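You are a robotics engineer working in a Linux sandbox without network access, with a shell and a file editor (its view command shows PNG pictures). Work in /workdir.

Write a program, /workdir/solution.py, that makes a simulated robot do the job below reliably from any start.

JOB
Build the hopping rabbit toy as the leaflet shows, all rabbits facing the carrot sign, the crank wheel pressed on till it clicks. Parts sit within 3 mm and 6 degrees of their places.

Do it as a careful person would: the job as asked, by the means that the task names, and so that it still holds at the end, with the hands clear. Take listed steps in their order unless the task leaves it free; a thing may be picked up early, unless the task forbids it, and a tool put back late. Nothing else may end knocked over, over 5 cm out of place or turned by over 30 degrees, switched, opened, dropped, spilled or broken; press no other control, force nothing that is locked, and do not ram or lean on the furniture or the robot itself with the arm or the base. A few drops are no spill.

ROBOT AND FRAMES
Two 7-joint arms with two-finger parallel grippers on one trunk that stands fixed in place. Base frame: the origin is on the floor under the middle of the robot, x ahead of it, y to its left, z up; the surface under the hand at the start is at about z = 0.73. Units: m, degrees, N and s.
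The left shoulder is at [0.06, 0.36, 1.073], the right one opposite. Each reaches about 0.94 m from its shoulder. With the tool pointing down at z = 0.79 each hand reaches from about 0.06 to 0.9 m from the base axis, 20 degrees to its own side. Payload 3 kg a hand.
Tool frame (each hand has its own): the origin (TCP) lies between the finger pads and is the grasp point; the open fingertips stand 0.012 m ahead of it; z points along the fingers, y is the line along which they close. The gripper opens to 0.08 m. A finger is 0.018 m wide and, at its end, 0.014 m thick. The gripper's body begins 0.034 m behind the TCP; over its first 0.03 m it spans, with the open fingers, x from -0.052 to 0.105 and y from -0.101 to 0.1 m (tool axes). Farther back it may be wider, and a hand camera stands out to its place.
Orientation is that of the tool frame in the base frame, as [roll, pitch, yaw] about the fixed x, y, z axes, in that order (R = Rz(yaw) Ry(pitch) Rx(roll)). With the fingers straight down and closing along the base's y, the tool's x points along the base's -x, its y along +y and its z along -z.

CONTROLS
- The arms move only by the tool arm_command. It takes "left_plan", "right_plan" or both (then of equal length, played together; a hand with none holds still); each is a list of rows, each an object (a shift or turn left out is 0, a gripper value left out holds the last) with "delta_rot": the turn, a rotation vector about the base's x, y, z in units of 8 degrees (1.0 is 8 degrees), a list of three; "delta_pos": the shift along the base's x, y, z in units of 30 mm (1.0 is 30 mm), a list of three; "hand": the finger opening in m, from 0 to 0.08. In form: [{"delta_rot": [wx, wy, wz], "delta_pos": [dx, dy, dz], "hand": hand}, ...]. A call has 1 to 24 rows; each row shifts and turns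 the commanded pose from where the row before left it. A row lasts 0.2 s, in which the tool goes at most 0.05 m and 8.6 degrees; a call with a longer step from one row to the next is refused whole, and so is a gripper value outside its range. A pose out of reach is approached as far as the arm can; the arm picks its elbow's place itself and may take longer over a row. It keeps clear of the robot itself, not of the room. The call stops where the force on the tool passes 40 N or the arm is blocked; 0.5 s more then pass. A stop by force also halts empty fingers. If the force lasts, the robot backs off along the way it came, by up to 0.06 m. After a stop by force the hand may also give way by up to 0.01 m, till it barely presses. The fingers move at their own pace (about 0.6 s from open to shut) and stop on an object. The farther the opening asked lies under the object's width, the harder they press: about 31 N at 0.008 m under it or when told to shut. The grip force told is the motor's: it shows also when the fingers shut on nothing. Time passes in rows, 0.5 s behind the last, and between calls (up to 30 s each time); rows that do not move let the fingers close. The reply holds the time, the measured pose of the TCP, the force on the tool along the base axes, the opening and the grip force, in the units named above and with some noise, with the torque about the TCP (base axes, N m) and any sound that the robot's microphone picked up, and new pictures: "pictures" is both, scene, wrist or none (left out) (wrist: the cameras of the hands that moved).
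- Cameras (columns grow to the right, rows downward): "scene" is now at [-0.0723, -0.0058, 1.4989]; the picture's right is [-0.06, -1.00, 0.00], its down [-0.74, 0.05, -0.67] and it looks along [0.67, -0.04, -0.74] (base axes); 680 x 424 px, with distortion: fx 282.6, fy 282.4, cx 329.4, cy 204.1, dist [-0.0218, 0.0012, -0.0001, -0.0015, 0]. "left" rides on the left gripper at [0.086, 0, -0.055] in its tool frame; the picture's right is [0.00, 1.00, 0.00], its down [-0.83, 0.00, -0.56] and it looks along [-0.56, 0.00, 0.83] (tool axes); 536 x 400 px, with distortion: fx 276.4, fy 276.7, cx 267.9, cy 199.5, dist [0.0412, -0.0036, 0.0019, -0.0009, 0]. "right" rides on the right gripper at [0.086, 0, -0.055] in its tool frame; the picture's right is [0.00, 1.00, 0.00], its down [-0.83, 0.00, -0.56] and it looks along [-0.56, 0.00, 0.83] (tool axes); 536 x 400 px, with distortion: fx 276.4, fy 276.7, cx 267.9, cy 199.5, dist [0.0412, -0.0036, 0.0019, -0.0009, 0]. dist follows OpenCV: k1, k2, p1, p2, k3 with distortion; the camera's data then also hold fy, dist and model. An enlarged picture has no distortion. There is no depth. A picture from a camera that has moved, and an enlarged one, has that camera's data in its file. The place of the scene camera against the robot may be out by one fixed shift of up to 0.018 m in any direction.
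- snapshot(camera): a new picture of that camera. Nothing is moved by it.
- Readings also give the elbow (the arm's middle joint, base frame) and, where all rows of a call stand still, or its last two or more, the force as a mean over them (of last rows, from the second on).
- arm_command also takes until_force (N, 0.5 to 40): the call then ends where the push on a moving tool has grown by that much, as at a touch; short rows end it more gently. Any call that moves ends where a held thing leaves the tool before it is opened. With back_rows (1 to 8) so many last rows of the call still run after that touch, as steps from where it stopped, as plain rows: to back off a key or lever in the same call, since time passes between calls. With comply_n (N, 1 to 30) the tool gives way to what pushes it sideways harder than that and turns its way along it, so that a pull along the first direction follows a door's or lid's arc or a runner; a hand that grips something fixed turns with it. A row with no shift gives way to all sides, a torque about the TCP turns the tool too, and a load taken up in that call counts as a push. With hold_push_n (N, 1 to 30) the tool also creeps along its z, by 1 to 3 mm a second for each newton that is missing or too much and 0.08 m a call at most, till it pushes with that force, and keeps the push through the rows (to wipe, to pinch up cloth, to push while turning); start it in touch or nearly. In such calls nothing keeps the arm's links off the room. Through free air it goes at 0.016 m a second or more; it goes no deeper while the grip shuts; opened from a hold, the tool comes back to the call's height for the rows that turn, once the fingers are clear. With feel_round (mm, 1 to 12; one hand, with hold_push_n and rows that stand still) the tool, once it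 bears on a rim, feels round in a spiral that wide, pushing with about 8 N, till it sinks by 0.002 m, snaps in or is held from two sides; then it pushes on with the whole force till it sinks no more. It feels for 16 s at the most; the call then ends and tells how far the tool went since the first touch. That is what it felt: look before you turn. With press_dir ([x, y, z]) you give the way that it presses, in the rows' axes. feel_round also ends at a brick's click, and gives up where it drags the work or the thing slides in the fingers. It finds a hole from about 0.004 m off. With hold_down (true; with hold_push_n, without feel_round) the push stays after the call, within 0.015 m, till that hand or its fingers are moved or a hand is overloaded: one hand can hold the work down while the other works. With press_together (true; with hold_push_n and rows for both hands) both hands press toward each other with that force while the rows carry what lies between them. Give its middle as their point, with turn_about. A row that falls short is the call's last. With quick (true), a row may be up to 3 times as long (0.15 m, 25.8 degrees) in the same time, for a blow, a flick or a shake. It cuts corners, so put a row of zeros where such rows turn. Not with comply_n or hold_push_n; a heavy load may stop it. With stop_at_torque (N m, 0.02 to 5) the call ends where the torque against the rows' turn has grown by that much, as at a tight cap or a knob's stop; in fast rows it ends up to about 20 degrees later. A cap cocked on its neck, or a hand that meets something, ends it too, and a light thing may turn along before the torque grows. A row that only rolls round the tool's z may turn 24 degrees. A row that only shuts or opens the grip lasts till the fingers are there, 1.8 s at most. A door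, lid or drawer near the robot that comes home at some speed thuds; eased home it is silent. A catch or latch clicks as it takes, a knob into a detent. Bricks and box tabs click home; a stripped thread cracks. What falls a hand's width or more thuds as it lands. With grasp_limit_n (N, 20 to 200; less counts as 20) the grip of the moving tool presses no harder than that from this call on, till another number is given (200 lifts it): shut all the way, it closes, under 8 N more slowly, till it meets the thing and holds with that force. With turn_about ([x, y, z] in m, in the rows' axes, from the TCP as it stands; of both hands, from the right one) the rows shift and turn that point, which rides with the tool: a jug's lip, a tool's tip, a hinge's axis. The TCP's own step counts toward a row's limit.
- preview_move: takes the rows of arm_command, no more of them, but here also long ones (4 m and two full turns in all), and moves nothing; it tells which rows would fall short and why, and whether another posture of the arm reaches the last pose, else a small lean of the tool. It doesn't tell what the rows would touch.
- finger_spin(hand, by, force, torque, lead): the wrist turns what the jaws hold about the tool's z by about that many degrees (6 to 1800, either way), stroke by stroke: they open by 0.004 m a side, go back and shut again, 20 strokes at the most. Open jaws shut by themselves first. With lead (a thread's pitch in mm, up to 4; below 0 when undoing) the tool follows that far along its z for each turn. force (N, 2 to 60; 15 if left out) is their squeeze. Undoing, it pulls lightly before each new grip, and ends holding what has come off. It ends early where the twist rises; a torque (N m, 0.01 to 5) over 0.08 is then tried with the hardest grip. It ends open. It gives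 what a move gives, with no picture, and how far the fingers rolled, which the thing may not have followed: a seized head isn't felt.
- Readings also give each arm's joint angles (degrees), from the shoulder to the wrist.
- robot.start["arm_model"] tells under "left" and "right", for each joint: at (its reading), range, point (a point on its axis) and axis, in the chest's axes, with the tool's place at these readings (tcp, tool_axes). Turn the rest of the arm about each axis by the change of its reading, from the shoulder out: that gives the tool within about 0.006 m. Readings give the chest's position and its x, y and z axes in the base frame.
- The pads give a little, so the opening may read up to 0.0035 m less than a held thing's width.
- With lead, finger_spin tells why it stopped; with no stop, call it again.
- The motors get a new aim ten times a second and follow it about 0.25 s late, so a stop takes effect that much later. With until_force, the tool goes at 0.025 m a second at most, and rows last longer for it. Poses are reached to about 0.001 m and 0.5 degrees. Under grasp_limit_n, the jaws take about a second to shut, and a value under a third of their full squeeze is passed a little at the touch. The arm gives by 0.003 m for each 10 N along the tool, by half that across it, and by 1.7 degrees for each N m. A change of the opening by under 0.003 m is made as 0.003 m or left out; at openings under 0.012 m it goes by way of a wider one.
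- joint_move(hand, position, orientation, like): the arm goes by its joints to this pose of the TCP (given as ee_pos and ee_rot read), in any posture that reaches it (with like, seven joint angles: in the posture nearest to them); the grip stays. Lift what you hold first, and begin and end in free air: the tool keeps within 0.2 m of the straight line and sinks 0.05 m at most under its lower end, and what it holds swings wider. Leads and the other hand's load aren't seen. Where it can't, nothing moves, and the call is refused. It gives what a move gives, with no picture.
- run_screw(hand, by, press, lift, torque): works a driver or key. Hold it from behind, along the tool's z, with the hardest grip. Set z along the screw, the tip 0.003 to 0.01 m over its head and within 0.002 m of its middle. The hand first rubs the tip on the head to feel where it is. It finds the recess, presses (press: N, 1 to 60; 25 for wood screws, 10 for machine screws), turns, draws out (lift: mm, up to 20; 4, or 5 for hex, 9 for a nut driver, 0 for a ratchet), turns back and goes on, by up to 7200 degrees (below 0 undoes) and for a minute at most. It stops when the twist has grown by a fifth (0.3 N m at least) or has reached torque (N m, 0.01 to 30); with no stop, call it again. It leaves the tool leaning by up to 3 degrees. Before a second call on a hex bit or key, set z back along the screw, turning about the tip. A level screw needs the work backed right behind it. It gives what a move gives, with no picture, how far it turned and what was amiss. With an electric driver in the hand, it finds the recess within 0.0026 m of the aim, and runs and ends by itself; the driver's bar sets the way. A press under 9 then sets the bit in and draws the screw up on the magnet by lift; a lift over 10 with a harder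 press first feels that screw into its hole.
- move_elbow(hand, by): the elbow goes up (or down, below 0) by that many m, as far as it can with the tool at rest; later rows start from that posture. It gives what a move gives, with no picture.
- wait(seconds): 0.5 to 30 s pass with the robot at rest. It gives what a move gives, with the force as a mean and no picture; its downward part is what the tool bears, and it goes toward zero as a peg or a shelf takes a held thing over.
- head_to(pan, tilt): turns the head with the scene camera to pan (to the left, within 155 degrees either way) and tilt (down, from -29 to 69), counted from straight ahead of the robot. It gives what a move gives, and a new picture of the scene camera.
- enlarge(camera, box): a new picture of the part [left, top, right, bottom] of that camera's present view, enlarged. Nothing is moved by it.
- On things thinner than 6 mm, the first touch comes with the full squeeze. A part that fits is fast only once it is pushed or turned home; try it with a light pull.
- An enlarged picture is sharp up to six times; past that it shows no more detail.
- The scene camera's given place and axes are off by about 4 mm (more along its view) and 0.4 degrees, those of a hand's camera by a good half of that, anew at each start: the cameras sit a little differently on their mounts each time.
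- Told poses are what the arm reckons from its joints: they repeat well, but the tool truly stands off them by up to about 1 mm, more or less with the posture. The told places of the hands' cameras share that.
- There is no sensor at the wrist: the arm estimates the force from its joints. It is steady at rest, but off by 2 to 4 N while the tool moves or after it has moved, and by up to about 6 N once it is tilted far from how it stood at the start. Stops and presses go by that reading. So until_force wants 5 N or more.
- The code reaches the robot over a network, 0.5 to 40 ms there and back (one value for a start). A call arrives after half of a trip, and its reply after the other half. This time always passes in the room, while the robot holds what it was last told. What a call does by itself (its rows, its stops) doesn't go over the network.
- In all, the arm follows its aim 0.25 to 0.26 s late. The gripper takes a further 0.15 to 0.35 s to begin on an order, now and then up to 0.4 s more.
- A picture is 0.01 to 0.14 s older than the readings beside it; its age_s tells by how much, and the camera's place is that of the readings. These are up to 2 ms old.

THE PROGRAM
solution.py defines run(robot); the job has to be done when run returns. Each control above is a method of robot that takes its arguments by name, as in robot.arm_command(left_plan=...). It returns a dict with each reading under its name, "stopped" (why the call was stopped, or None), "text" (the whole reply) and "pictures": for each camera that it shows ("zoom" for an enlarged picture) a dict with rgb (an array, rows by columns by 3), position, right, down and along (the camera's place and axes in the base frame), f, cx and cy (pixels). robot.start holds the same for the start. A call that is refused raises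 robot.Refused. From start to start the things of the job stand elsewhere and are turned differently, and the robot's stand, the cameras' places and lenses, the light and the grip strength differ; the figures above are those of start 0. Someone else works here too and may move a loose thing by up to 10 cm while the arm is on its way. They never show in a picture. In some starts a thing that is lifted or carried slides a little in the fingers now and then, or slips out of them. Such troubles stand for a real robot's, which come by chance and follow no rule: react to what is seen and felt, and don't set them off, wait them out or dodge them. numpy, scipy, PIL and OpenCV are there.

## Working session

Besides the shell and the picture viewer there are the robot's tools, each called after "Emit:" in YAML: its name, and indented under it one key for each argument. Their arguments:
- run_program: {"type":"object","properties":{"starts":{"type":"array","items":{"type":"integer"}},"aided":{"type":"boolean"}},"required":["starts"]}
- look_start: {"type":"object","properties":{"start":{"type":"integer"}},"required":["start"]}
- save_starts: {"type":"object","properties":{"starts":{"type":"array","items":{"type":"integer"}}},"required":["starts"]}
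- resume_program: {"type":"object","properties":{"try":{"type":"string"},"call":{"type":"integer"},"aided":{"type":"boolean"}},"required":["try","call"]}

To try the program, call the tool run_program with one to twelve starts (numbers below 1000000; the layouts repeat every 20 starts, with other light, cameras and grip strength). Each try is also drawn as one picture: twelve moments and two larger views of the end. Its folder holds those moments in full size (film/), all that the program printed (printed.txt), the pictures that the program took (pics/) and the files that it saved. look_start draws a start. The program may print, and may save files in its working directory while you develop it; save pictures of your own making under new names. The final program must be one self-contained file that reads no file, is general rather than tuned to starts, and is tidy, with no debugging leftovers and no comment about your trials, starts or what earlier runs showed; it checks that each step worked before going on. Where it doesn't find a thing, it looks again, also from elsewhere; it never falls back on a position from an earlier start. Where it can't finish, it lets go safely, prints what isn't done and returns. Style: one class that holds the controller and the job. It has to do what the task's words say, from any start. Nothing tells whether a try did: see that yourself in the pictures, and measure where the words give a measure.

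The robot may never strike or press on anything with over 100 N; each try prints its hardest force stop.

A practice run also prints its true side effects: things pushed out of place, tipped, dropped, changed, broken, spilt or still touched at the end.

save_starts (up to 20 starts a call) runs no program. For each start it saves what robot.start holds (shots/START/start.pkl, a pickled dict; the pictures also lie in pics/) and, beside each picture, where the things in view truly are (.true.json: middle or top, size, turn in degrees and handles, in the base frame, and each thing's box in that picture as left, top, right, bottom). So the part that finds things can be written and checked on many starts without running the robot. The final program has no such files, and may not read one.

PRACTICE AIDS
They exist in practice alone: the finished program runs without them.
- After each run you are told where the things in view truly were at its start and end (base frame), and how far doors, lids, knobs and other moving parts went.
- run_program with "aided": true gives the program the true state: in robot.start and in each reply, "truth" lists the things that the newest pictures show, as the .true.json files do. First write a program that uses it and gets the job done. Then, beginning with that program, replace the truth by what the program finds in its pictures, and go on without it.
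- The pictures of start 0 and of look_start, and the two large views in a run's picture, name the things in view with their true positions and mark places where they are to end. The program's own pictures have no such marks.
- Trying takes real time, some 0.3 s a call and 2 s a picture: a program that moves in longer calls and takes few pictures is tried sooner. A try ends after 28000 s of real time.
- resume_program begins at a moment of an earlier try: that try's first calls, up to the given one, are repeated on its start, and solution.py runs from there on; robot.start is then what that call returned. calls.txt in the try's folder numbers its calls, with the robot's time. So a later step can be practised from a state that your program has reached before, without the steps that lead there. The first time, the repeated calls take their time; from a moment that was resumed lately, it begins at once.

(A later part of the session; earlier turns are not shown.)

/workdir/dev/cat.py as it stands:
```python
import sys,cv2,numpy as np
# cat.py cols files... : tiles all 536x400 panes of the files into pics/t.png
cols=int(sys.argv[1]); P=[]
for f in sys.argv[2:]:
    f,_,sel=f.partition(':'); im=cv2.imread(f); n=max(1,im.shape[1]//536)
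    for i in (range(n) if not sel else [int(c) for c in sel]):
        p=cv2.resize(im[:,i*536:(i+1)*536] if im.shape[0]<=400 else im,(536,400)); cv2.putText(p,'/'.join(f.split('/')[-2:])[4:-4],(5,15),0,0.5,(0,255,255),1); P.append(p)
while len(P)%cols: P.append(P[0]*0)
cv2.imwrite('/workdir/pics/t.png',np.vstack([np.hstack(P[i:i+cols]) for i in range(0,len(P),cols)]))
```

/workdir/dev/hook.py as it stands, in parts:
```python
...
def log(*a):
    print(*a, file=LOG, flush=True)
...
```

Emit:
run_program:
  starts: [4,6,7,8,9,10,13,14,15,16]

```text
start 4: the program ran to its end; ended at 389 s after 337 calls; force stops 0; side effects: none; picture: runs/027_start4/film.png
truly, at the start (base frame, m): end wall middle [0.685, 0.24, 0.804], turned -90.0 degrees; end wall middle [0.685, 0.295, 0.804], turned -90.0 degrees; cam shaft middle [0.57, 0.043, 0.779], turned -146.0 degrees; grass deck middle [0.493, 0.05, 0.765], turned -90.0 degrees; guide block middle [0.545, -0.135, 0.763], turned -90.0 degrees; white hopping rabbit middle [0.545, 0.22, 0.807], turned -90.0 degrees; guide block middle [0.545, -0.19, 0.763], turned -90.0 degrees; pink hopping rabbit middle [0.545, 0.292, 0.807], turned -90.0 degrees; guide block middle [0.545, -0.245, 0.763], turned -90.0 degrees; yellow hopping rabbit middle [0.545, 0.364, 0.807], turned -90.0 degrees; carrot sign middle [0.685, -0.24, 0.787], turned -90.0 degrees; crank wheel middle [0.685, -0.159, 0.772], turned 163.0 degrees; toy plinth middle [0.675, 0.05, 0.759], turned -90.0 degrees; cam toy board middle [0.615, 0.05, 0.757], turned -90.0 degrees; cam toy leaflet middle [0.94, 0.03, 0.863], turned -95.0 degrees
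truly, at the end (base frame, m): end wall middle [0.675, -0.05, 0.811], turned -90.0 degrees; end wall middle [0.675, 0.15, 0.811], turned -90.0 degrees; cam shaft middle [0.675, 0.044, 0.804], turned 22.0 degrees; grass deck middle [0.675, 0.05, 0.855], turned -90.0 degrees; guide block middle [0.675, 0.117, 0.859], turned -90.0 degrees; white hopping rabbit middle [0.676, 0.117, 0.875], turned -90.0 degrees; guide block middle [0.675, 0.063, 0.859], turned -90.0 degrees; pink hopping rabbit middle [0.675, 0.063, 0.885], turned -90.0 degrees; guide block middle [0.675, 0.009, 0.859], turned -90.0 degrees; yellow hopping rabbit middle [0.676, 0.009, 0.886], turned -90.0 degrees; carrot sign middle [0.675, -0.032, 0.884], turned -90.0 degrees; crank wheel middle [0.675, -0.08, 0.806], turned 0.0 degrees
built 13 calls 337 clock 388.6

start 6: the program ran to its end; ended at 357 s after 311 calls; force stops 0; side effects: none; picture: runs/027_start6/film.png
truly, at the start (base frame, m): end wall middle [0.735, 0.24, 0.804], turned -90.0 degrees; end wall middle [0.735, 0.295, 0.804], turned -90.0 degrees; cam shaft middle [0.62, 0.043, 0.779], turned -146.0 degrees; grass deck middle [0.543, 0.05, 0.765], turned -90.0 degrees; guide block middle [0.595, -0.135, 0.763], turned -90.0 degrees; white hopping rabbit middle [0.595, 0.22, 0.807], turned -90.0 degrees; guide block middle [0.595, -0.19, 0.763], turned -90.0 degrees; pink hopping rabbit middle [0.595, 0.292, 0.807], turned -90.0 degrees; guide block middle [0.595, -0.245, 0.763], turned -90.0 degrees; yellow hopping rabbit middle [0.595, 0.364, 0.807], turned -90.0 degrees; carrot sign middle [0.735, -0.24, 0.787], turned -90.0 degrees; crank wheel middle [0.735, -0.16, 0.772], turned 163.0 degrees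; cam toy board middle [0.665, 0.05, 0.757], turned -90.0 degrees; toy plinth middle [0.725, 0.05, 0.759], turned -90.0 degrees
truly, at the end (base frame, m): end wall middle [0.725, -0.05, 0.811], turned -90.0 degrees; end wall middle [0.725, 0.15, 0.811], turned -90.0 degrees; cam shaft middle [0.726, 0.043, 0.804], turned 153.0 degrees; grass deck middle [0.726, 0.05, 0.855], turned -90.0 degrees; guide block middle [0.726, 0.116, 0.859], turned -90.0 degrees; white hopping rabbit middle [0.725, 0.117, 0.875], turned -90.0 degrees; guide block middle [0.725, 0.062, 0.859], turned -90.0 degrees; pink hopping rabbit middle [0.725, 0.063, 0.885], turned -90.0 degrees; guide block middle [0.726, 0.008, 0.859], turned -90.0 degrees; yellow hopping rabbit middle [0.726, 0.008, 0.886], turned -90.0 degrees; carrot sign middle [0.726, -0.032, 0.884], turned -90.0 degrees; crank wheel middle [0.726, -0.081, 0.806], turned 179.0 degrees
built 13 calls 311 clock 357.1

start 7: the program ran to its end; ended at 457 s after 436 calls; force stops 0; side effects: hop carrot is still touched; picture: runs/027_start7/film.png
truly, at the start (base frame, m): end wall middle [0.735, 0.19, 0.804], turned -90.0 degrees; end wall middle [0.735, 0.245, 0.804], turned -90.0 degrees; cam shaft middle [0.62, -0.007, 0.779], turned -146.0 degrees; grass deck middle [0.543, 0.0, 0.765], turned -90.0 degrees; guide block middle [0.595, -0.185, 0.763], turned -90.0 degrees; white hopping rabbit middle [0.595, 0.171, 0.807], turned -90.0 degrees; guide block middle [0.595, -0.24, 0.763], turned -90.0 degrees; pink hopping rabbit middle [0.595, 0.243, 0.807], turned -90.0 degrees; guide block middle [0.595, -0.295, 0.763], turned -90.0 degrees; yellow hopping rabbit middle [0.595, 0.315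, 0.807], turned -90.0 degrees; carrot sign middle [0.735, -0.29, 0.787], turned -90.0 degrees; crank wheel middle [0.735, -0.209, 0.772], turned 163.0 degrees; toy plinth middle [0.725, 0.0, 0.759], turned -90.0 degrees; cam toy board middle [0.665, 0.0, 0.757], turned -90.0 degrees; cam toy leaflet middle [0.955, -0.018, 0.863], turned -89.0 degrees
truly, at the end (base frame, m): end wall middle [0.726, -0.1, 0.811], turned -90.0 degrees; end wall middle [0.726, 0.1, 0.811], turned -90.0 degrees; cam shaft middle [0.726, -0.006, 0.804], turned 177.0 degrees; grass deck middle [0.726, 0.0, 0.855], turned -90.0 degrees; guide block middle [0.726, 0.066, 0.859], turned -90.0 degrees; white hopping rabbit middle [0.725, 0.067, 0.875], turned -90.0 degrees; guide block middle [0.726, 0.012, 0.859], turned -90.0 degrees; pink hopping rabbit middle [0.725, 0.012, 0.885], turned -90.0 degrees; guide block middle [0.726, -0.042, 0.859], turned -90.0 degrees; yellow hopping rabbit middle [0.725, -0.042, 0.885], turned -90.0 degrees; carrot sign middle [0.725, -0.084, 0.9], turned -90.0 degrees; crank wheel middle [0.726, -0.13, 0.806], turned 179.0 degrees; toy plinth middle [0.726, 0.0, 0.759], turned -90.0 degrees; cam toy board middle [0.665, 0.0, 0.757], turned -90.0 degrees; cam toy leaflet middle [0.955, -0.018, 0.863], turned -89.0 degrees
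ENDED Setback('the carrot sign does not go in')
built 12 calls 436 clock 457.5

start 8: the program ran to its end; ended at 377 s after 323 calls; force stops 0; side effects: none; picture: runs/027_start8/film.png
truly, at the start (base frame, m): end wall middle [0.735, 0.24, 0.804], turned -90.0 degrees; end wall middle [0.735, 0.295, 0.804], turned -90.0 degrees; cam shaft middle [0.62, 0.043, 0.779], turned -146.0 degrees; grass deck middle [0.543, 0.05, 0.765], turned -90.0 degrees; guide block middle [0.595, -0.135, 0.763], turned -90.0 degrees; white hopping rabbit middle [0.595, 0.22, 0.807], turned -90.0 degrees; guide block middle [0.595, -0.19, 0.763], turned -90.0 degrees; pink hopping rabbit middle [0.595, 0.292, 0.807], turned -90.0 degrees; guide block middle [0.595, -0.245, 0.763], turned -90.0 degrees; yellow hopping rabbit middle [0.595, 0.364, 0.807], turned -90.0 degrees; carrot sign middle [0.735, -0.24, 0.787], turned -90.0 degrees; crank wheel middle [0.735, -0.16, 0.772], turned 163.0 degrees; toy plinth middle [0.725, 0.05, 0.759], turned -90.0 degrees; cam toy board middle [0.665, 0.05, 0.757], turned -90.0 degrees; cam toy leaflet middle [0.999, -0.031, 0.863], turned -84.0 degrees
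truly, at the end (base frame, m): end wall middle [0.725, -0.05, 0.811], turned -90.0 degrees; end wall middle [0.726, 0.15, 0.811], turned -90.0 degrees; cam shaft middle [0.726, 0.044, 0.804], turned 170.0 degrees; grass deck middle [0.726, 0.05, 0.855], turned -90.0 degrees; guide block middle [0.726, 0.117, 0.859], turned -90.0 degrees; white hopping rabbit middle [0.726, 0.117, 0.875], turned -90.0 degrees; guide block middle [0.726, 0.062, 0.859], turned -90.0 degrees; pink hopping rabbit middle [0.725, 0.063, 0.886], turned -90.0 degrees; guide block middle [0.726, 0.009, 0.859], turned -90.0 degrees; yellow hopping rabbit middle [0.727, 0.009, 0.885], turned -90.0 degrees; carrot sign middle [0.726, -0.032, 0.884], turned -90.0 degrees; crank wheel middle [0.725, -0.081, 0.806], turned 180.0 degrees
built 13 calls 323 clock 377.0

start 9: the program ran to its end; ended at 374 s after 320 calls; force stops 0; side effects: none; picture: runs/027_start9/film.png
truly, at the start (base frame, m): end wall middle [0.635, 0.24, 0.804], turned -90.0 degrees; end wall middle [0.635, 0.295, 0.804], turned -90.0 degrees; cam shaft middle [0.52, 0.043, 0.779], turned -146.0 degrees; grass deck middle [0.443, 0.05, 0.765], turned -90.0 degrees; guide block middle [0.495, -0.135, 0.763], turned -90.0 degrees; white hopping rabbit middle [0.495, 0.22, 0.807], turned -90.0 degrees; guide block middle [0.495, -0.19, 0.763], turned -90.0 degrees; pink hopping rabbit middle [0.495, 0.292, 0.807], turned -90.0 degrees; guide block middle [0.495, -0.245, 0.763], turned -90.0 degrees; yellow hopping rabbit middle [0.495, 0.364, 0.807], turned -90.0 degrees; carrot sign middle [0.635, -0.24, 0.787], turned -90.0 degrees; crank wheel middle [0.635, -0.16, 0.772], turned 163.0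 degrees; toy plinth middle [0.625, 0.05, 0.759], turned -90.0 degrees; cam toy board middle [0.565, 0.05, 0.757], turned -90.0 degrees
truly, at the end (base frame, m): end wall middle [0.625, -0.05, 0.811], turned -90.0 degrees; end wall middle [0.625, 0.15, 0.811], turned -90.0 degrees; cam shaft middle [0.625, 0.044, 0.804], turned 180.0 degrees; grass deck middle [0.626, 0.05, 0.855], turned -90.0 degrees; guide block middle [0.626, 0.116, 0.859], turned -90.0 degrees; white hopping rabbit middle [0.626, 0.117, 0.876], turned -90.0 degrees; guide block middle [0.626, 0.062, 0.859], turned -90.0 degrees; pink hopping rabbit middle [0.625, 0.063, 0.882], turned -90.0 degrees; guide block middle [0.626, 0.008, 0.859], turned -90.0 degrees; yellow hopping rabbit middle [0.626, 0.008, 0.888], turned -90.0 degrees; carrot sign middle [0.626, -0.032, 0.884], turned -90.0 degrees; crank wheel middle [0.626, -0.08, 0.806], turned 180.0 degrees
built 13 calls 320 clock 374.5

start 10: the program ran to its end; ended at 362 s after 319 calls; force stops 0; side effects: none; picture: runs/027_start10/film.png
truly, at the start (base frame, m): end wall middle [0.635, 0.14, 0.804], turned -90.0 degrees; end wall middle [0.635, 0.195, 0.804], turned -90.0 degrees; cam shaft middle [0.52, -0.057, 0.779], turned -146.0 degrees; grass deck middle [0.443, -0.05, 0.765], turned -90.0 degrees; guide block middle [0.495, -0.235, 0.763], turned -90.0 degrees; white hopping rabbit middle [0.495, 0.12, 0.807], turned -90.0 degrees; guide block middle [0.495, -0.29, 0.763], turned -90.0 degrees; pink hopping rabbit middle [0.495, 0.192, 0.807], turned -90.0 degrees; guide block middle [0.495, -0.345, 0.763], turned -90.0 degrees; yellow hopping rabbit middle [0.495, 0.264, 0.807],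 turned -90.0 degrees; carrot sign middle [0.635, -0.34, 0.787], turned -90.0 degrees; crank wheel middle [0.635, -0.259, 0.772], turned 163.0 degrees; toy plinth middle [0.625, -0.05, 0.759], turned -90.0 degrees; cam toy board middle [0.565, -0.05, 0.757], turned -90.0 degrees
truly, at the end (base frame, m): end wall middle [0.625, -0.15, 0.811], turned -90.0 degrees; end wall middle [0.625, 0.05, 0.811], turned -90.0 degrees; cam shaft middle [0.626, -0.056, 0.804], turned 3.0 degrees; grass deck middle [0.626, -0.05, 0.855], turned -90.0 degrees; guide block middle [0.626, 0.016, 0.859], turned -90.0 degrees; white hopping rabbit middle [0.626, 0.017, 0.875], turned -90.0 degrees; guide block middle [0.626, -0.038, 0.859], turned -90.0 degrees; pink hopping rabbit middle [0.625, -0.037, 0.885], turned -92.0 degrees; guide block middle [0.626, -0.092, 0.859], turned -90.0 degrees; yellow hopping rabbit middle [0.627, -0.091, 0.885], turned -90.0 degrees; carrot sign middle [0.626, -0.132, 0.884], turned -90.0 degrees; crank wheel middle [0.626, -0.181, 0.806], turned 3.0 degrees
built 13 calls 319 clock 361.7

start 13: the program ran to its end; ended at 395 s after 354 calls; force stops 0; side effects: none; picture: runs/027_start13/film.png
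truly, at the start (base frame, m): end wall middle [0.685, 0.19, 0.804], turned -90.0 degrees; end wall middle [0.685, 0.245, 0.804], turned -90.0 degrees; cam shaft middle [0.57, -0.007, 0.779], turned -146.0 degrees; grass deck middle [0.493, 0.0, 0.765], turned -90.0 degrees; guide block middle [0.545, -0.185, 0.763], turned -90.0 degrees; white hopping rabbit middle [0.545, 0.17, 0.807], turned -90.0 degrees; guide block middle [0.545, -0.24, 0.763], turned -90.0 degrees; pink hopping rabbit middle [0.545, 0.242, 0.807], turned -90.0 degrees; guide block middle [0.545, -0.295, 0.763], turned -90.0 degrees; yellow hopping rabbit middle [0.545, 0.314, 0.807], turned -90.0 degrees; carrot sign middle [0.685, -0.29, 0.787], turned -90.0 degrees; crank wheel middle [0.685, -0.209, 0.772], turned 163.0 degrees; toy plinth middle [0.675, 0.0, 0.759], turned -90.0 degrees; cam toy board middle [0.615, 0.0, 0.757], turned -90.0 degrees; cam toy leaflet middle [0.921, 0.001, 0.863], turned -88.0 degrees
truly, at the end (base frame, m): end wall middle [0.675, -0.1, 0.811], turned -90.0 degrees; end wall middle [0.674, 0.1, 0.811], turned -90.0 degrees; cam shaft middle [0.674, -0.006, 0.804], turned 177.0 degrees; grass deck middle [0.675, 0.0, 0.855], turned -90.0 degrees; guide block middle [0.675, 0.066, 0.859], turned -90.0 degrees; white hopping rabbit middle [0.675, 0.066, 0.875], turned -90.0 degrees; guide block middle [0.675, 0.012, 0.859], turned -90.0 degrees; pink hopping rabbit middle [0.675, 0.013, 0.886], turned -90.0 degrees; guide block middle [0.676, -0.042, 0.859], turned -90.0 degrees; yellow hopping rabbit middle [0.676, -0.041, 0.885], turned -90.0 degrees; carrot sign middle [0.676, -0.082, 0.884], turned -90.0 degrees; crank wheel middle [0.675, -0.131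, 0.806], turned -180.0 degrees
built 13 calls 354 clock 394.6

start 14: the program ran to its end; ended at 368 s after 313 calls; force stops 0; side effects: none; picture: runs/027_start14/film.png
truly, at the start (base frame, m): end wall middle [0.635, 0.24, 0.804], turned -90.0 degrees; end wall middle [0.635, 0.295, 0.804], turned -90.0 degrees; cam shaft middle [0.52, 0.043, 0.779], turned -146.0 degrees; grass deck middle [0.443, 0.05, 0.765], turned -90.0 degrees; guide block middle [0.495, -0.135, 0.763], turned -90.0 degrees; white hopping rabbit middle [0.495, 0.22, 0.807], turned -90.0 degrees; guide block middle [0.495, -0.19, 0.763], turned -90.0 degrees; pink hopping rabbit middle [0.495, 0.292, 0.807], turned -90.0 degrees; guide block middle [0.495, -0.245, 0.763], turned -90.0 degrees; yellow hopping rabbit middle [0.495, 0.364, 0.807], turned -90.0 degrees; carrot sign middle [0.635, -0.24, 0.787], turned -90.0 degrees; crank wheel middle [0.635, -0.16, 0.772], turned 163.0 degrees; cam toy board middle [0.565, 0.05, 0.757], turned -90.0 degrees; toy plinth middle [0.625, 0.05, 0.759], turned -90.0 degrees
truly, at the end (base frame, m): end wall middle [0.626, -0.05, 0.811], turned -90.0 degrees; end wall middle [0.625, 0.15, 0.811], turned -90.0 degrees; cam shaft middle [0.625, 0.044, 0.804], turned 178.0 degrees; grass deck middle [0.626, 0.05, 0.855], turned -90.0 degrees; guide block middle [0.626, 0.116, 0.859], turned -90.0 degrees; white hopping rabbit middle [0.627, 0.117, 0.875], turned -90.0 degrees; guide block middle [0.626, 0.063, 0.859], turned -90.0 degrees; pink hopping rabbit middle [0.625, 0.063, 0.886], turned -90.0 degrees; guide block middle [0.626, 0.008, 0.859], turned -90.0 degrees; yellow hopping rabbit middle [0.627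, 0.009, 0.885], turned -90.0 degrees; carrot sign middle [0.626, -0.032, 0.884], turned -90.0 degrees; crank wheel middle [0.625, -0.08, 0.806], turned 0.0 degrees
built 13 calls 313 clock 368.0

start 15: the program ran to its end; ended at 49 s after 52 calls; force stops 1, the hardest at 43 N; side effects: hop wall is still touched; picture: runs/027_start15/film.png
truly, at the start (base frame, m): end wall middle [0.685, 0.24, 0.804], turned -90.0 degrees; end wall middle [0.685, 0.295, 0.804], turned -90.0 degrees; cam shaft middle [0.57, 0.043, 0.779], turned -146.0 degrees; grass deck middle [0.493, 0.05, 0.765], turned -90.0 degrees; guide block middle [0.545, -0.135, 0.763], turned -90.0 degrees; white hopping rabbit middle [0.545, 0.22, 0.807], turned -90.0 degrees; guide block middle [0.545, -0.19, 0.763], turned -90.0 degrees; pink hopping rabbit middle [0.545, 0.292, 0.807], turned -90.0 degrees; guide block middle [0.545, -0.245, 0.763], turned -90.0 degrees; yellow hopping rabbit middle [0.545, 0.364, 0.807], turned -90.0 degrees; carrot sign middle [0.685, -0.24, 0.787], turned -90.0 degrees; crank wheel middle [0.685, -0.159, 0.772], turned 163.0 degrees; toy plinth middle [0.675, 0.05, 0.759], turned -90.0 degrees; cam toy board middle [0.615, 0.05, 0.757], turned -90.0 degrees; cam toy leaflet middle [0.937, 0.129, 0.863], turned -79.0 degrees
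truly, at the end (base frame, m): end wall middle [0.676, -0.074, 0.811], turned -89.0 degrees; end wall middle [0.659, 0.153, 0.807], turned -88.0 degrees; cam shaft middle [0.57, 0.043, 0.779], turned -149.0 degrees; grass deck middle [0.493, 0.05, 0.765], turned -90.0 degrees; guide block middle [0.545, -0.135, 0.763], turned -90.0 degrees; white hopping rabbit middle [0.545, 0.22, 0.807], turned -90.0 degrees; guide block middle [0.545, -0.19, 0.763], turned -90.0 degrees; pink hopping rabbit middle [0.545, 0.292, 0.807], turned -90.0 degrees; guide block middle [0.545, -0.245, 0.763], turned -90.0 degrees; yellow hopping rabbit middle [0.545, 0.364, 0.807], turned -90.0 degrees; carrot sign middle [0.685, -0.24, 0.787], turned -90.0 degrees; crank wheel middle [0.685, -0.159, 0.772], turned 163.0 degrees; cam toy board middle [0.615, 0.05, 0.757], turned -90.0 degrees; toy plinth middle [0.675, 0.026, 0.759], turned -89.0 degrees; cam toy leaflet middle [0.937, 0.129, 0.863], turned -79.0 degrees
ENDED Setback('the left arm was stopped: stopped in row 3 (left hand): the force on the tool passed its limit at 43 N (the readings are from after the stop); the commanded pose is now the measured one')
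built 2 calls 52 clock 49.0

start 16: the program ran to its end; ended at 363 s after 320 calls; force stops 0; side effects: none; picture: runs/027_start16/film.png
truly, at the start (base frame, m): end wall middle [0.685, 0.19, 0.804], turned -90.0 degrees; end wall middle [0.685, 0.245, 0.804], turned -90.0 degrees; cam shaft middle [0.57, -0.007, 0.779], turned -146.0 degrees; grass deck middle [0.493, 0.0, 0.765], turned -90.0 degrees; guide block middle [0.545, -0.185, 0.763], turned -90.0 degrees; white hopping rabbit middle [0.545, 0.17, 0.807], turned -90.0 degrees; guide block middle [0.545, -0.24, 0.763], turned -90.0 degrees; pink hopping rabbit middle [0.545, 0.242, 0.807], turned -90.0 degrees; guide block middle [0.545, -0.295, 0.763], turned -90.0 degrees; yellow hopping rabbit middle [0.545, 0.314, 0.807], turned -90.0 degrees; carrot sign middle [0.685, -0.29, 0.787], turned -90.0 degrees; crank wheel middle [0.685, -0.21, 0.772], turned 163.0 degrees; toy plinth middle [0.675, 0.0, 0.759], turned -90.0 degrees; cam toy board middle [0.615, 0.0, 0.757], turned -90.0 degrees; cam toy leaflet middle [0.918, 0.079, 0.863], turned -90.0 degrees
truly, at the end (base frame, m): end wall middle [0.675, -0.1, 0.811], turned -90.0 degrees; end wall middle [0.675, 0.1, 0.811], turned -90.0 degrees; cam shaft middle [0.675, -0.006, 0.804], turned 168.0 degrees; grass deck middle [0.675, 0.0, 0.855], turned -90.0 degrees; guide block middle [0.676, 0.067, 0.859], turned -90.0 degrees; white hopping rabbit middle [0.676, 0.067, 0.875], turned -90.0 degrees; guide block middle [0.676, 0.013, 0.859], turned -90.0 degrees; pink hopping rabbit middle [0.675, 0.013, 0.886], turned -90.0 degrees; guide block middle [0.675, -0.041, 0.859], turned -90.0 degrees; yellow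 hopping rabbit middle [0.676, -0.041, 0.885], turned -90.0 degrees; carrot sign middle [0.676, -0.082, 0.884], turned -90.0 degrees; crank wheel middle [0.675, -0.131, 0.806], turned 180.0 degrees
built 13 calls 320 clock 362.9
```

```bash
cd /workdir; for s in 4 6 7 8 9 10 13 14 15 16; do echo "$s: $(dev/lg 027_start$s | grep '!!\|PECK.*False' | grep -v snap | tr '\n' ';' | sed 's/ PECK //g' | cut -c1-300)"; done; dev/lg 027_start15 150 | grep -v 'move c' | tail -24;  dev/lg 027_start15 150 | grep 'move c' | tail -8
```

```text
4: 
6: 
7: carrot sign False;carrot sign False;carrot sign False;carrot sign False;carrot sign False;carrot sign False;carrot sign False;carrot sign False;carrot sign False;carrot sign False;carrot sign False;carrot sign False;carrot sign False;
8: left wall False;
9: 
10: 
13: left wall False;left wall False;deck False;
14: 
15:  !! call 52 arm_command stopped in row 3 (left hand): the force on the tool passed its limit at 43 N (the readings are from after the stop); the commanded pose is now the;
16: 
 head [1.37 4.56 9.78 0.25 -0.17 -0.09]
== right wall call 9 t 2
 grip right wall left lean 0 0
 v005 c13 right wall +0 moved [0.04 0. 0.03 0. -0.03 -0.01] match (0.79, 202) true None
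 v006 c16 right wall +0 moved [-0.29 0.09 -0.25 -0.04 -0.01 0.24] match (0.89, 194) true None
 v007 c21 right wall +0 HELD moved [-0.01 0.07 -0.5 0.02 0.31 -0.11] match (0.82, 174) true None
 v007 c21 plinth +0 moved [0.14 0.89 0.45 0.02 -0.12 0.04] match (0.99, 234) true None
 v008 c24 right wall +0 HELD moved [0.01 0.02 -0.15 -0.02 0.1 0.05] match (0.82, 176) true None
 v008 c24 plinth +0 moved [0.3 -0.02 -0.06 0.1 -0.1 -0.] match (0.98, 236) true None
 v009 c27 right wall +0 HELD moved [-0.81 0.08 0.07 0.02 0.28 -0.05] match (0.82, 74) true None
 PECK right wall True
 v010 c33 right wall +0 moved [0.2 -0.18 0.2 -0.12 -0.18 0.24] match (0.87, 205) true None
== seated right wall [-0.38 -0.12 -0.19 -0.12 0.33 0.15]
== left wall call 33 t 29
 grip left wall left lean 0 0
 v011 c36 left wall +0 moved [0.07 -0.03 0.04 -0.02 -0.06 -0.02] match (0.84, 203) true None
 v012 c39 left wall +0 moved [0.16 -0.02 -0.24 0.03 0.06 0.33] match (0.83, 196) true None
 v013 c44 left wall +0 HELD moved [-0.39 1.3 -0.67 0.85 -0.03 -0.33] match (0.59, 174) true None
 v013 c44 plinth +1 moved [-0.32 2.16 -0.29 -0.1 -0.09 0.51] match (0.65, 240) true None
 v014 c47 left wall +0 HELD moved [-0.74 0.83 -0.16 0.59 0.16 -0.13] match (0.57, 172) true None
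 v014 c47 plinth +1 moved [0.05 0.12 -0.02 -0.05 -0.07 -0.05] match (0.61, 239) true None
 !! call 52 arm_command stopped in row 3 (left hand): the force on the tool passed its limit at 43 N (the readings are from after the stop); the comma
<run_path>.Setback: the left arm was stopped: stopped in row 3 (left hand): the force on the tool passed its limit at 43 N (the readings are from afte

 move c41 t38 l err [0.2 -0.2 -0.6] F [0.0, 0.8, -0.1] gap 4.8 seat [10.22 144.73 19.55 -0.22 0.42 -0.4]
 move c42 t40 l err [-0.2 0.5 0.1] F [0.8, 2.1, -1.1] gap 4.2 seat [-0.03 0.55 26.14 -0.02 -0.08 0.]
 move c45 t42 l err [1.8 -0.6 10.6] F [-0.4, 2.6, 18.2] gap 4.2 seat [2.37 -0.72 25.69 -0.06 -0.32 -0.13]
 move c48 t45 l err [4.3 -1. 12.] F [1.0, 3.2, 38.2] gap 4.3 seat [5.64 -0.97 25.22 -0.01 -0.8 0.29]
 move c49 t46 l err [4. -1.2 10.4] F [2.2, 3.6, 34.1] gap 4.3 seat [2.92 -0.79 25.26 -0.11 -1.2 0.29]
 move c50 t47 l err [4. -0.9 11.5] F [1.8, 3.3, 36.2] gap 4.2 seat [1.18 -0.08 24.84 -0.11 -1.1 0.29]
 move c51 t48 l err [3.5 -0.7 10.2] F [2.2, 2.7, 35.3] gap 4.2 seat [0.19 0.13 25.05 -0.11 -1.1 0.29]
 move c52 t49 l err [5.1 -0.6 28.2] F [-0.3, 2.4, 3.3] gap 4.2 seat [1.49 0.48 24.88 0.09 -0.9 0.19]
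```

View /workdir/runs/027_start15/film.png

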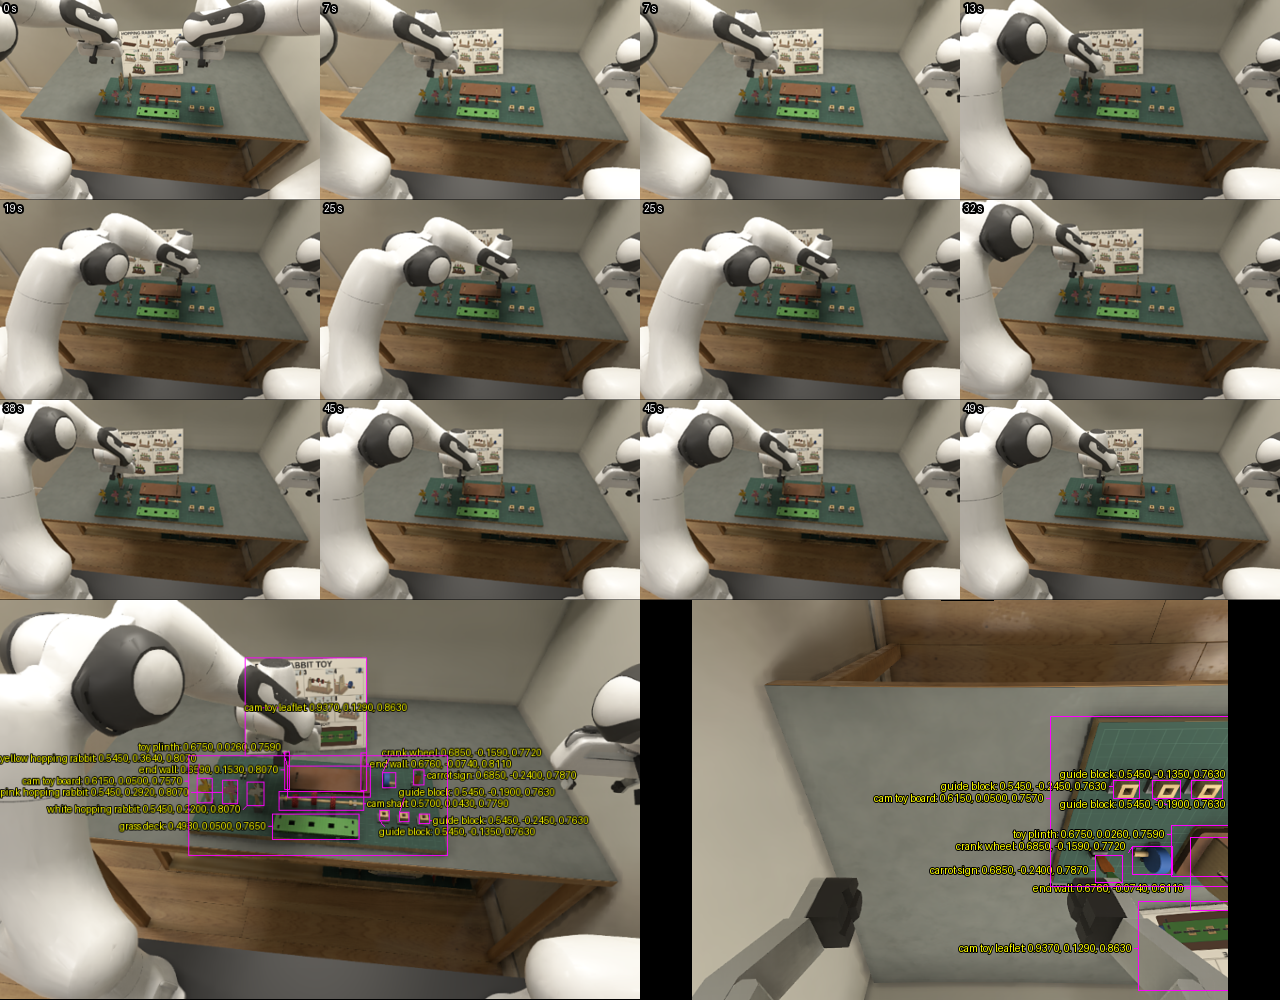

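```bash
cd /workdir && dev/lg 027_start7 150 | grep -A22 '== carrot' | cut -c1-130; ls runs/027_start7 | grep carrot | head -8 | tr '\n' ' '; R=runs/027_start7; F=($(ls $R/m*carrot*)); python dev/cat.py 4 runs/027_start15/m012_left_wall.jpg:0 runs/027_start15/m013_left_wall.jpg runs/027_start15/m007_right_wall.jpg:0 ${F[1]}:0 ${F[2]} ${F[4]}:0
```

```text
== carrot sign call 310 t 348
 grip carrot sign right lean 30 0
 move c311 t352 l err [-0.6 -0.2 0.1] F [1.2, -0.9, -1.4] gap 20.9 
 move c312 t357 r err [-0.2 0. -0.2] F [0.4, -0.4, 1.3] gap 27.0 
 v073 c314 carrot sign +0 moved [0.05 1.48 -0.73 -0. -0.03 0.01] match (0.78, 173) true None
 move c315 t360 r err [-0.4 0.2 -0.3] F [1.5, -0.7, 2.9] gap 27.0 
 v074 c317 carrot sign +0 moved [-0.4 0.2 0.8 -0.02 0.06 -0.08] match (0.81, 183) true None
 move c319 t363 r err [-0.2 -0.2 -0.8] F [1.0, -0.9, -0.8] gap 4.9 seat [9.5 -209.02 -69.63 -0.26 -0.32 0.05]
 move c320 t366 r err [0.4 0.2 0.] F [-0.4, -0.5, 1.5] gap 4.9 seat [0.21 0.31 28.05 0.05 0.03 0.05]
 v075 c322 carrot sign +0 HELD moved [0.08 0.83 0.05 0.22 -0.08 0.03] match (0.84, 106) true None
 v075 c322 deck +3 moved [-0.08 -1.97 0.32 0.02 -0.12 0.2] match (0.86, 468) true None
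 move c323 t368 r err [0.2 0.1 -0.1] F [0.6, -1.7, -0.3] gap 4.9 seat [0.01 0.39 16.9 0.25 0.16 -0.07]
 v076 c325 carrot sign +0 HELD moved [-0.01 1.1 1.13 0.61 0.01 0.03] match (0.82, 112) true None
 v076 c325 deck +3 moved [-0.27 -0.03 -0.12 0. -0.09 0.05] match (0.84, 446) true None
 move c326 t370 r err [0.5 -0.1 0.] F [1.7, -1.7, -0.5] gap 4.9 seat [0.31 -0.15 15.01 -0.14 0.18 -0.14]
 move c327 t370 r err [0.8 -0.2 -0.3] F [1.8, -1.9, -0.8] gap 4.9 seat [0.41 -0.15 16.21 -0.14 0.18 -0.14]
 move c328 t371 r err [-0. -0.4 0.2] F [1.8, -2.2, 0.4] gap 4.9 seat [-0.69 -0.25 15.2 -0.14 0.18 -0.14]
 move c329 t372 r err [-0.4 -0.5 -0.1] F [1.6, -1.8, -0.3] gap 4.9 seat [-0.69 -0.15 16.4 -0.14 0.18 -0.14]
 move c330 t373 r err [0.3 -0.4 0.1] F [1.5, -1.9, -0.8] gap 4.9 seat [0.31 0.05 15.11 -0.14 0.18 -0.14]
 move c331 t374 r err [0.7 -0.5 -0.4] F [0.9, -2.2, -0.6] gap 4.9 seat [0.51 -0.05 16.11 -0.14 0.18 -0.14]
 move c332 t375 r err [-0.2 -0.4 0.1] F [1.2, -2.2, -0.5] gap 4.9 seat [-0.69 0.05 15.1 -0.14 0.18 -0.14]
 move c333 t376 r err [0.5 -0.6 -0.4] F [1.3, -2.1, -1.2] gap 4.9 seat [0.41 -0.15 16.11 -0.14 0.18 -0.14]
 move c334 t377 r err [-0.4 0.5 0.] F [1.0, -2.1, -0.7] gap 4.9 seat [-0.78 1.05 15. -0.14 0.18 -0.14]
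m073_carrot_sign.jpg m074_carrot_sign.jpg m075_carrot_sign.jpg m076_carrot_sign.jpg m077_carrot_sign.jpg m078_carrot_sign.jpg m079_carrot_sign.jpg m080_carrot_sign.jpg 
```

View /workdir/pics/t.png

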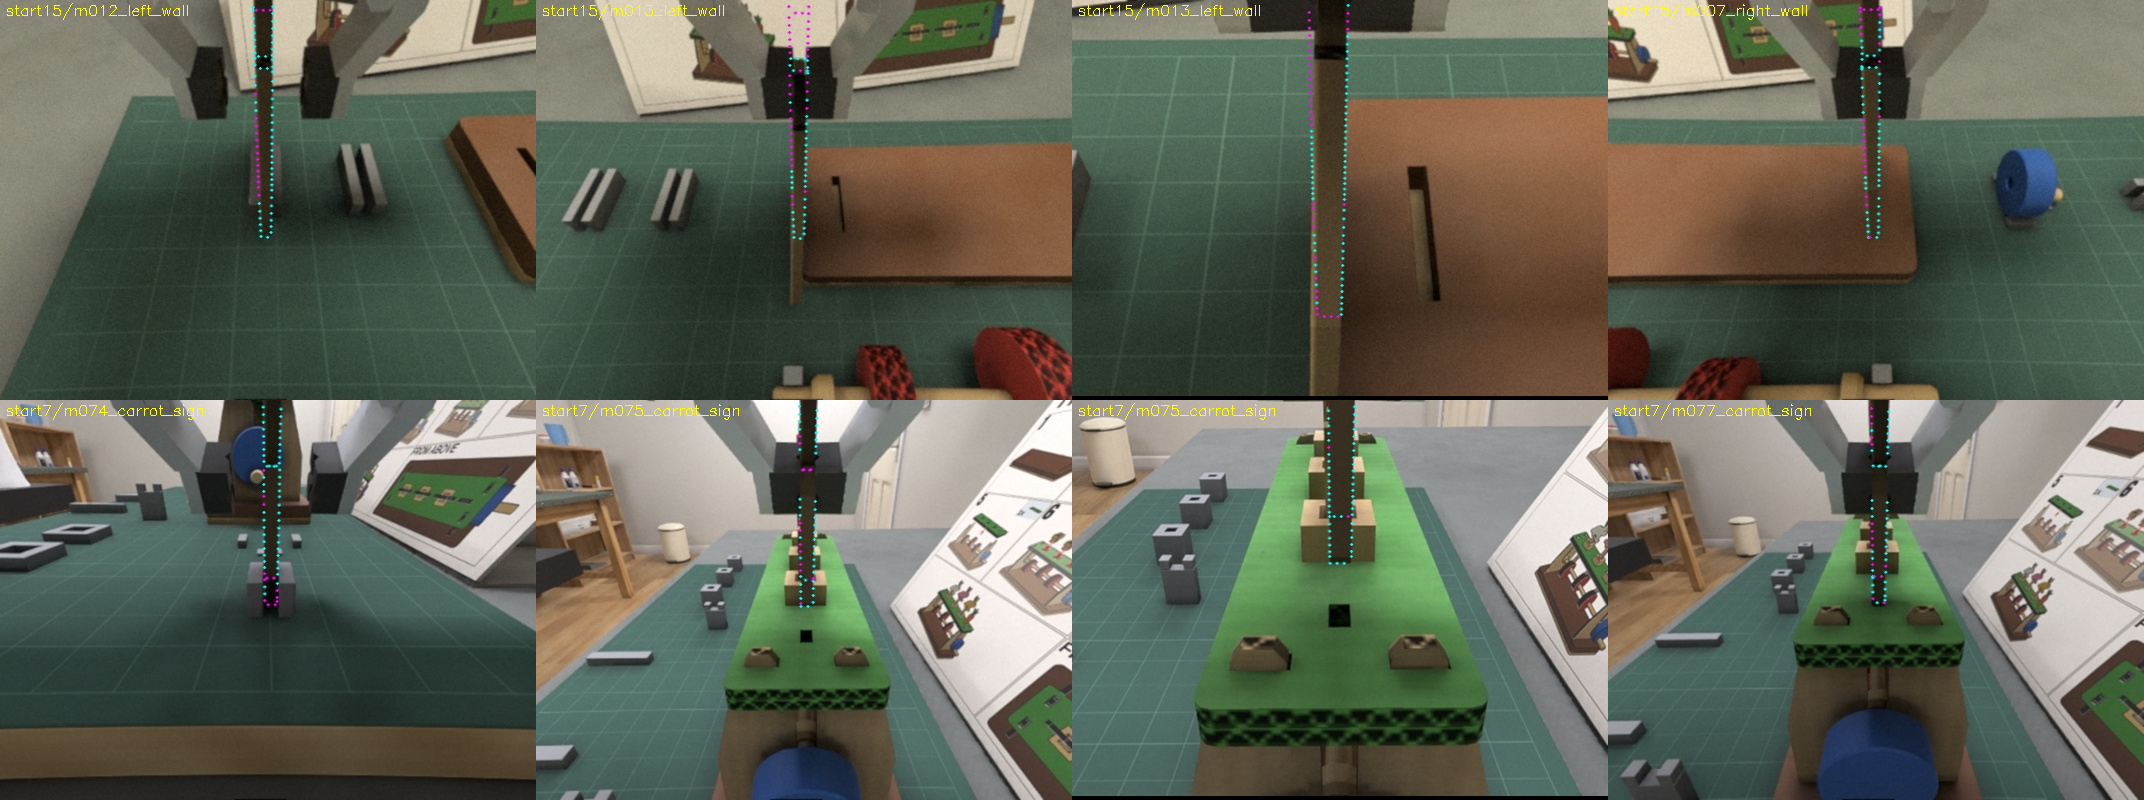

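```bash
cd /workdir && cat > dev/anom.py <<'E'
import re,sys,glob,numpy as np
for pat in sys.argv[1:]:
  for f in sorted(glob.glob('/workdir/runs/%s/log.txt'%pat)):
    n=0
    for l in open(f):
        m=re.match(r'\s+v(\d+) c(\d+) (.*?) \+(\d+) (HELD)? ?moved \[(.*?)\] match (None|\((.*?), (\d+)\))',l)
        if not m: continue
        mv=np.array(m[6].split(),float); ma=float(m[8] or 0)
        if ma<0.72 or (m[5] and (abs(mv[:3]).max()>1.6 or abs(mv[3:]).max()>1.3)):
            n+=1
            if n<6: print(f.split('/')[-2][4:],re.sub(r'\s+',' ',l)[:110])
E
python dev/anom.py '027*'; dev/lg 027_start9 150 | grep -A30 '== crank' | grep -v 'move c' | tail -16;  dev/lg 027_start9 150 | grep 'seated'
```

```text
start13  v023 c92 plinth +2 moved [-1.19 -0.18 -0.35 -0.07 -0.09 0.29] match (0.63, 273) true None 
start13  v024 c95 plinth +2 moved [-0.16 0.12 -0.24 -0.15 -0.08 0.02] match (0.62, 310) true None 
start13  v029 c115 plinth +3 moved [0.14 0.7 0.32 0.14 0.23 0.25] match (0.51, 582) true None 
start13  v035 c146 deck +0 HELD moved [-0.05 0.6 -4.78 4.65 -0.01 0.01] match (0.99, 211) true None 
start13  v075 c316 white rabbit +0 HELD moved [-0.13 3.12 0.16 1.55 0.08 0.01] match (0.9, 182) true None 
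start14  v063 c242 pink rabbit +0 HELD moved [ 0.04 1.3 1.82 0.64 0.01 -0.02] match (0.93, 174) true None 
start15  v013 c44 left wall +0 HELD moved [-0.39 1.3 -0.67 0.85 -0.03 -0.33] match (0.59, 174) true None 
start15  v013 c44 plinth +1 moved [-0.32 2.16 -0.29 -0.1 -0.09 0.51] match (0.65, 240) true None 
start15  v014 c47 left wall +0 HELD moved [-0.74 0.83 -0.16 0.59 0.16 -0.13] match (0.57, 172) true None 
start15  v014 c47 plinth +1 moved [ 0.05 0.12 -0.02 -0.05 -0.07 -0.05] match (0.61, 239) true None 
start4  v066 c279 pink rabbit +0 moved [-0.25 0.23 -0.27 -0.24 -1.03 0.05] match (0.71, 281) true None 
start7  v085 c371 carrot sign +0 HELD moved [-0.04 0. -0.02 -0.03 0.01 -0.02] match (0.69, 54) true None 
start7  v089 c383 carrot sign +0 HELD moved [-0.02 0.09 0.01 -0.06 0.01 -0.02] match (0.7, 54) true None 
start9  v058 c233 yellow rabbit +0 HELD moved [ 0. 1.83 -0.35 1.42 0.01 0.1 ] match (0.87, 196) true None 
start9  v066 c272 pink rabbit +0 moved [-0.12 0.01 -0.35 0.04 -0.63 -0.03] match (0.64, 207) true None 
 grip crank wheel right lean 15 0
 v023 c84 crank wheel +0 moved [-0. -0.01 -0.02 -0.01 0.01 0.] match (0.78, 586) true None
 v024 c87 crank wheel +0 moved [-0.06 0.04 -0.03 0.11 0.02 0.01] match (0.96, 696) true None
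 v025 c92 plinth +3 moved [0.12 0.29 0.08 -0. -0.06 -0.12] match (0.89, 577) true None
 v026 c95 crank wheel +0 HELD moved [-0.08 0.65 -0.18 0.1 0.07 0.06] match (0.95, 697) true None
 v027 c98 right wall +0 moved [0.04 -0.69 0.5 0.04 -0.02 0.12] match (0.94, 659) true None
 v027 c98 cam shaft +0 moved [0.01 -0.5 0. -0. 0. 0.05] match (0.9, 247) true None
 squeeze 2.0 [-1.7, 5.1, 0.4] [2.1, -7.6, 0.8]
 squeeze 2.0 [-1.7, 8.0, 0.6] [0.7, -11.5, 0.4]
 squeeze 2.0 [-1.8, 12.0, 0.0] [0.1, -15.4, 0.7]
 squeeze 2.0 [-1.4, 15.4, -0.4] [-0.4, -18.6, -0.3]
 !! call 109 arm_command None snap []
 squeeze 2.0 [-0.9, 18.9, -0.3] [0.3, -21.3, 0.9]
 squeeze -13.0 [-0.6, -1.6, 0.0] [0.3, 0.8, -0.1]
 v028 c114 crank wheel +0 moved [-0.7 1.06 -0.79 -0.26 -0.46 -0.1] match (0.82, 590) true None
== seated crank wheel [-0.27 1. -0. -0.29 -0.51 -0.26]
== seated right wall [0.25 0.19 0.2 -0.11 0.13 -0.26]
== seated left wall [-0.21 0.14 0.18 0.04 0.4 -0.16]
== seated cam shaft [0.35 -0.02 0.18 0.13 -0. 0.22]
== seated crank wheel [-0.27 1. -0. -0.29 -0.51 -0.26]
== seated deck [0.51 -0.52 0.32 0.05 0.32 0.]
== seated left guide [-0.02 0.13 0.38 -0.05 0.13 0.03]
== seated middle guide [-0.23 -0.22 0.71 -0.05 0.21 0.02]
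== seated right guide [-0.43 -0.16 1.15 0.02 0.42 0.3]
== seated yellow rabbit [0.09 -1.13 0.98 -0.41 0.77 -0.11]
== seated pink rabbit [-0.05 -0.4 0.64 -0.08 -0.79 -0.16]
== seated white rabbit [0.15 0.13 0.27 0.45 0.05 -0.38]
== seated carrot sign [0.15 0.19 0.18 0.14 -0.28 -0.23]
```

```bash
cd /workdir && dev/lg 027_start13 140 | grep -A70 '== left wall' | grep -v 'move c' | cut -c1-110| head -24; R=runs/027_start13; python dev/cat.py 4 $R/m023_plinth.jpg $R/m029_plinth.jpg $R/m020_left_wall.jpg:0; dev/lg 027_start9 140 | grep -A30 '== pink' | cut -c1-120 | head -24
```

```text
== left wall call 33 t 29
 grip left wall left lean 0 0
 v011 c36 left wall +0 moved [0.05 0.14 0.06 0.08 -0.07 0.05] match (0.93, 352) true None
 v012 c39 left wall +0 moved [-0.14 0.04 0.15 -0.12 -0.04 0.41] match (0.87, 186) true None
 v013 c44 left wall +0 HELD moved [-0.04 0.48 -0.78 0.08 0.13 0.66] match (0.88, 269) true None
 v013 c44 plinth +1 moved [0.51 -0.21 -0.22 -0.01 -0.01 0.02] match (0.97, 265) true None
 v014 c47 left wall +0 HELD moved [-0.05 -0.1 -0.09 -0.02 0.11 -0.16] match (0.91, 172) true None
 v014 c47 plinth +1 moved [-0.01 0.06 0.5 0.01 -0.03 0.02] match (0.97, 267) true None
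 v015 c51 left wall +0 HELD moved [0.01 0.34 0.12 0.38 -0.11 -0.22] match (0.96, 113) true None
 PECK left wall False
 v016 c54 left wall +0 HELD moved [-0.04 -0.12 0.21 -0.13 -0.16 0.18] match (0.87, 272) true None
 v016 c54 plinth +1 moved [-0.17 -0.41 -0.11 0.03 -0. -0.02] match (0.98, 267) true None
 v017 c60 left wall +0 HELD moved [0.11 0.21 0.14 0.2 -0.14 -0.18] match (0.95, 116) true None
 PECK left wall False
 v018 c63 left wall +0 HELD moved [1.51 -0.19 0.17 -0.26 -0.73 0.25] match (0.95, 271) true None
 v018 c63 plinth +1 moved [0.53 0.49 -0.18 -0.1 -0.22 -0.05] match (0.98, 265) true None
 v019 c76 left wall +0 HELD moved [-1.38 0.08 -0.04 0.07 0.63 -0.12] match (0.94, 71) true None
 PECK left wall True
 v020 c82 left wall +0 moved [0.07 -0.23 -0.09 -0.04 -0.14 -0.1] match (0.94, 208) true None
== seated left wall [-1.27 0.41 0.29 0.36 0.22 -0.28]
== cam shaft call 82 t 72
 grip cam shaft left lean 0 0
 v021 c84 cam shaft +0 moved [-0.01 -0.01 0. 0. -0. 0.] match (0.9, 222) true None
 v022 c87 cam shaft +0 moved [-0.04 0.04 0.06 -0.05 0.03 -0.01] match (0.86, 470) true None
== pink rabbit call 247 t 290
 grip pink rabbit left lean 15 0
 move c248 t294 l err [-0.1 0.2 -0.2] F [-1.2, -1.1, -0.5] gap 26.8 
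 v061 c250 pink rabbit +0 moved [0. -0.01 -0.02 0.02 -0. 0.01] match (0.85, 221) true None
 move c251 t296 l err [0. 0.2 -0.6] F [-1.8, -1.6, -0.5] gap 26.8 
 v062 c253 pink rabbit +0 moved [-0.24 0.12 -0.31 -0.02 0.05 0.11] match (0.88, 229) true None
 move c255 t300 l err [-0.1 -0.1 0.3] F [-0.9, -0.1, -0.6] gap 4.8 seat [-130.45 230.13 -49.97 0.49 0.07 0.15]
 move c256 t303 l err [-1. -0.1 0.2] F [-1.4, -1.9, 0.8] gap 4.8 seat [-0.55 -0.65 58.19 -0.11 -0.22 0.13]
 v063 c258 pink rabbit +0 HELD moved [-0.11 0.13 0.43 0.02 0.13 0.01] match (0.91, 175) true None
 v063 c258 deck +3 moved [-0.33 0.17 0.29 0.13 0.37 -0.1] match (0.87, 485) true None
 move c259 t305 l err [-0.3 -0.1 -0.4] F [-1.2, -0.9, -0.1] gap 4.8 seat [-0.58 -0.8 46.6 -0.32 0.02 0.21]
 v064 c261 pink rabbit +0 HELD moved [0.02 -0.4 0.12 -0.31 -0. 0.09] match (0.86, 195) true None
 v064 c261 deck +3 moved [0.42 -0.09 0.16 -0.02 0.23 -0.02] match (0.92, 503) true None
 move c262 t306 l err [-0.3 -0.7 0.4] F [-1.0, -0.9, 0.5] gap 4.8 seat [-0.52 -1.05 45.37 -0.1 -0.11 -0.2]
 move c263 t307 l err [0.6 -0. -0.3] F [-1.2, -1.1, 0.1] gap 4.8 seat [0.37 0.05 46.18 -0.1 -0.11 -0.2]
 move c264 t308 l err [-0.2 -0.2 0.4] F [-1.1, -1.5, 0.0] gap 4.8 seat [-0.82 -0.25 45.37 -0.1 -0.11 -0.2]
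 move c265 t310 l err [0.2 -0.2 -0.1] F [-1.6, -1.2, 0.4] gap 4.8 seat [-0.35 -0.21 38.47 -0.1 -0.11 -0.2]
 v065 c266 pink rabbit +0 HELD moved [0.07 -0.08 0.02 -0.01 -0.04 0.07] match (0.8, 95) true None
 PECK pink rabbit True
 move c267 t312 l err [0.2 -0.5 0.3] F [-2.3, -0.4, 0.1] gap 4.8 seat [0.04 -0.42 3.4 -0.12 -0.16 -0.13]
 move c268 t314 l err [0.2 -0.5 0.7] F [-2.6, 0.2, 0.0] gap 4.8 seat [0.07 -0.41 1. -0.12 -0.16 -0.13]
 move c270 t317 l err [0. 0. 0.1] F [-0.8, -0.4, -1.3] gap 20.8 
 v066 c272 pink rabbit +0 moved [-0.12 0.01 -0.35 0.04 -0.63 -0.03] match (0.64, 207) true None
== seated pink rabbit [-0.05 -0.4 0.64 -0.08 -0.79 -0.16]
```

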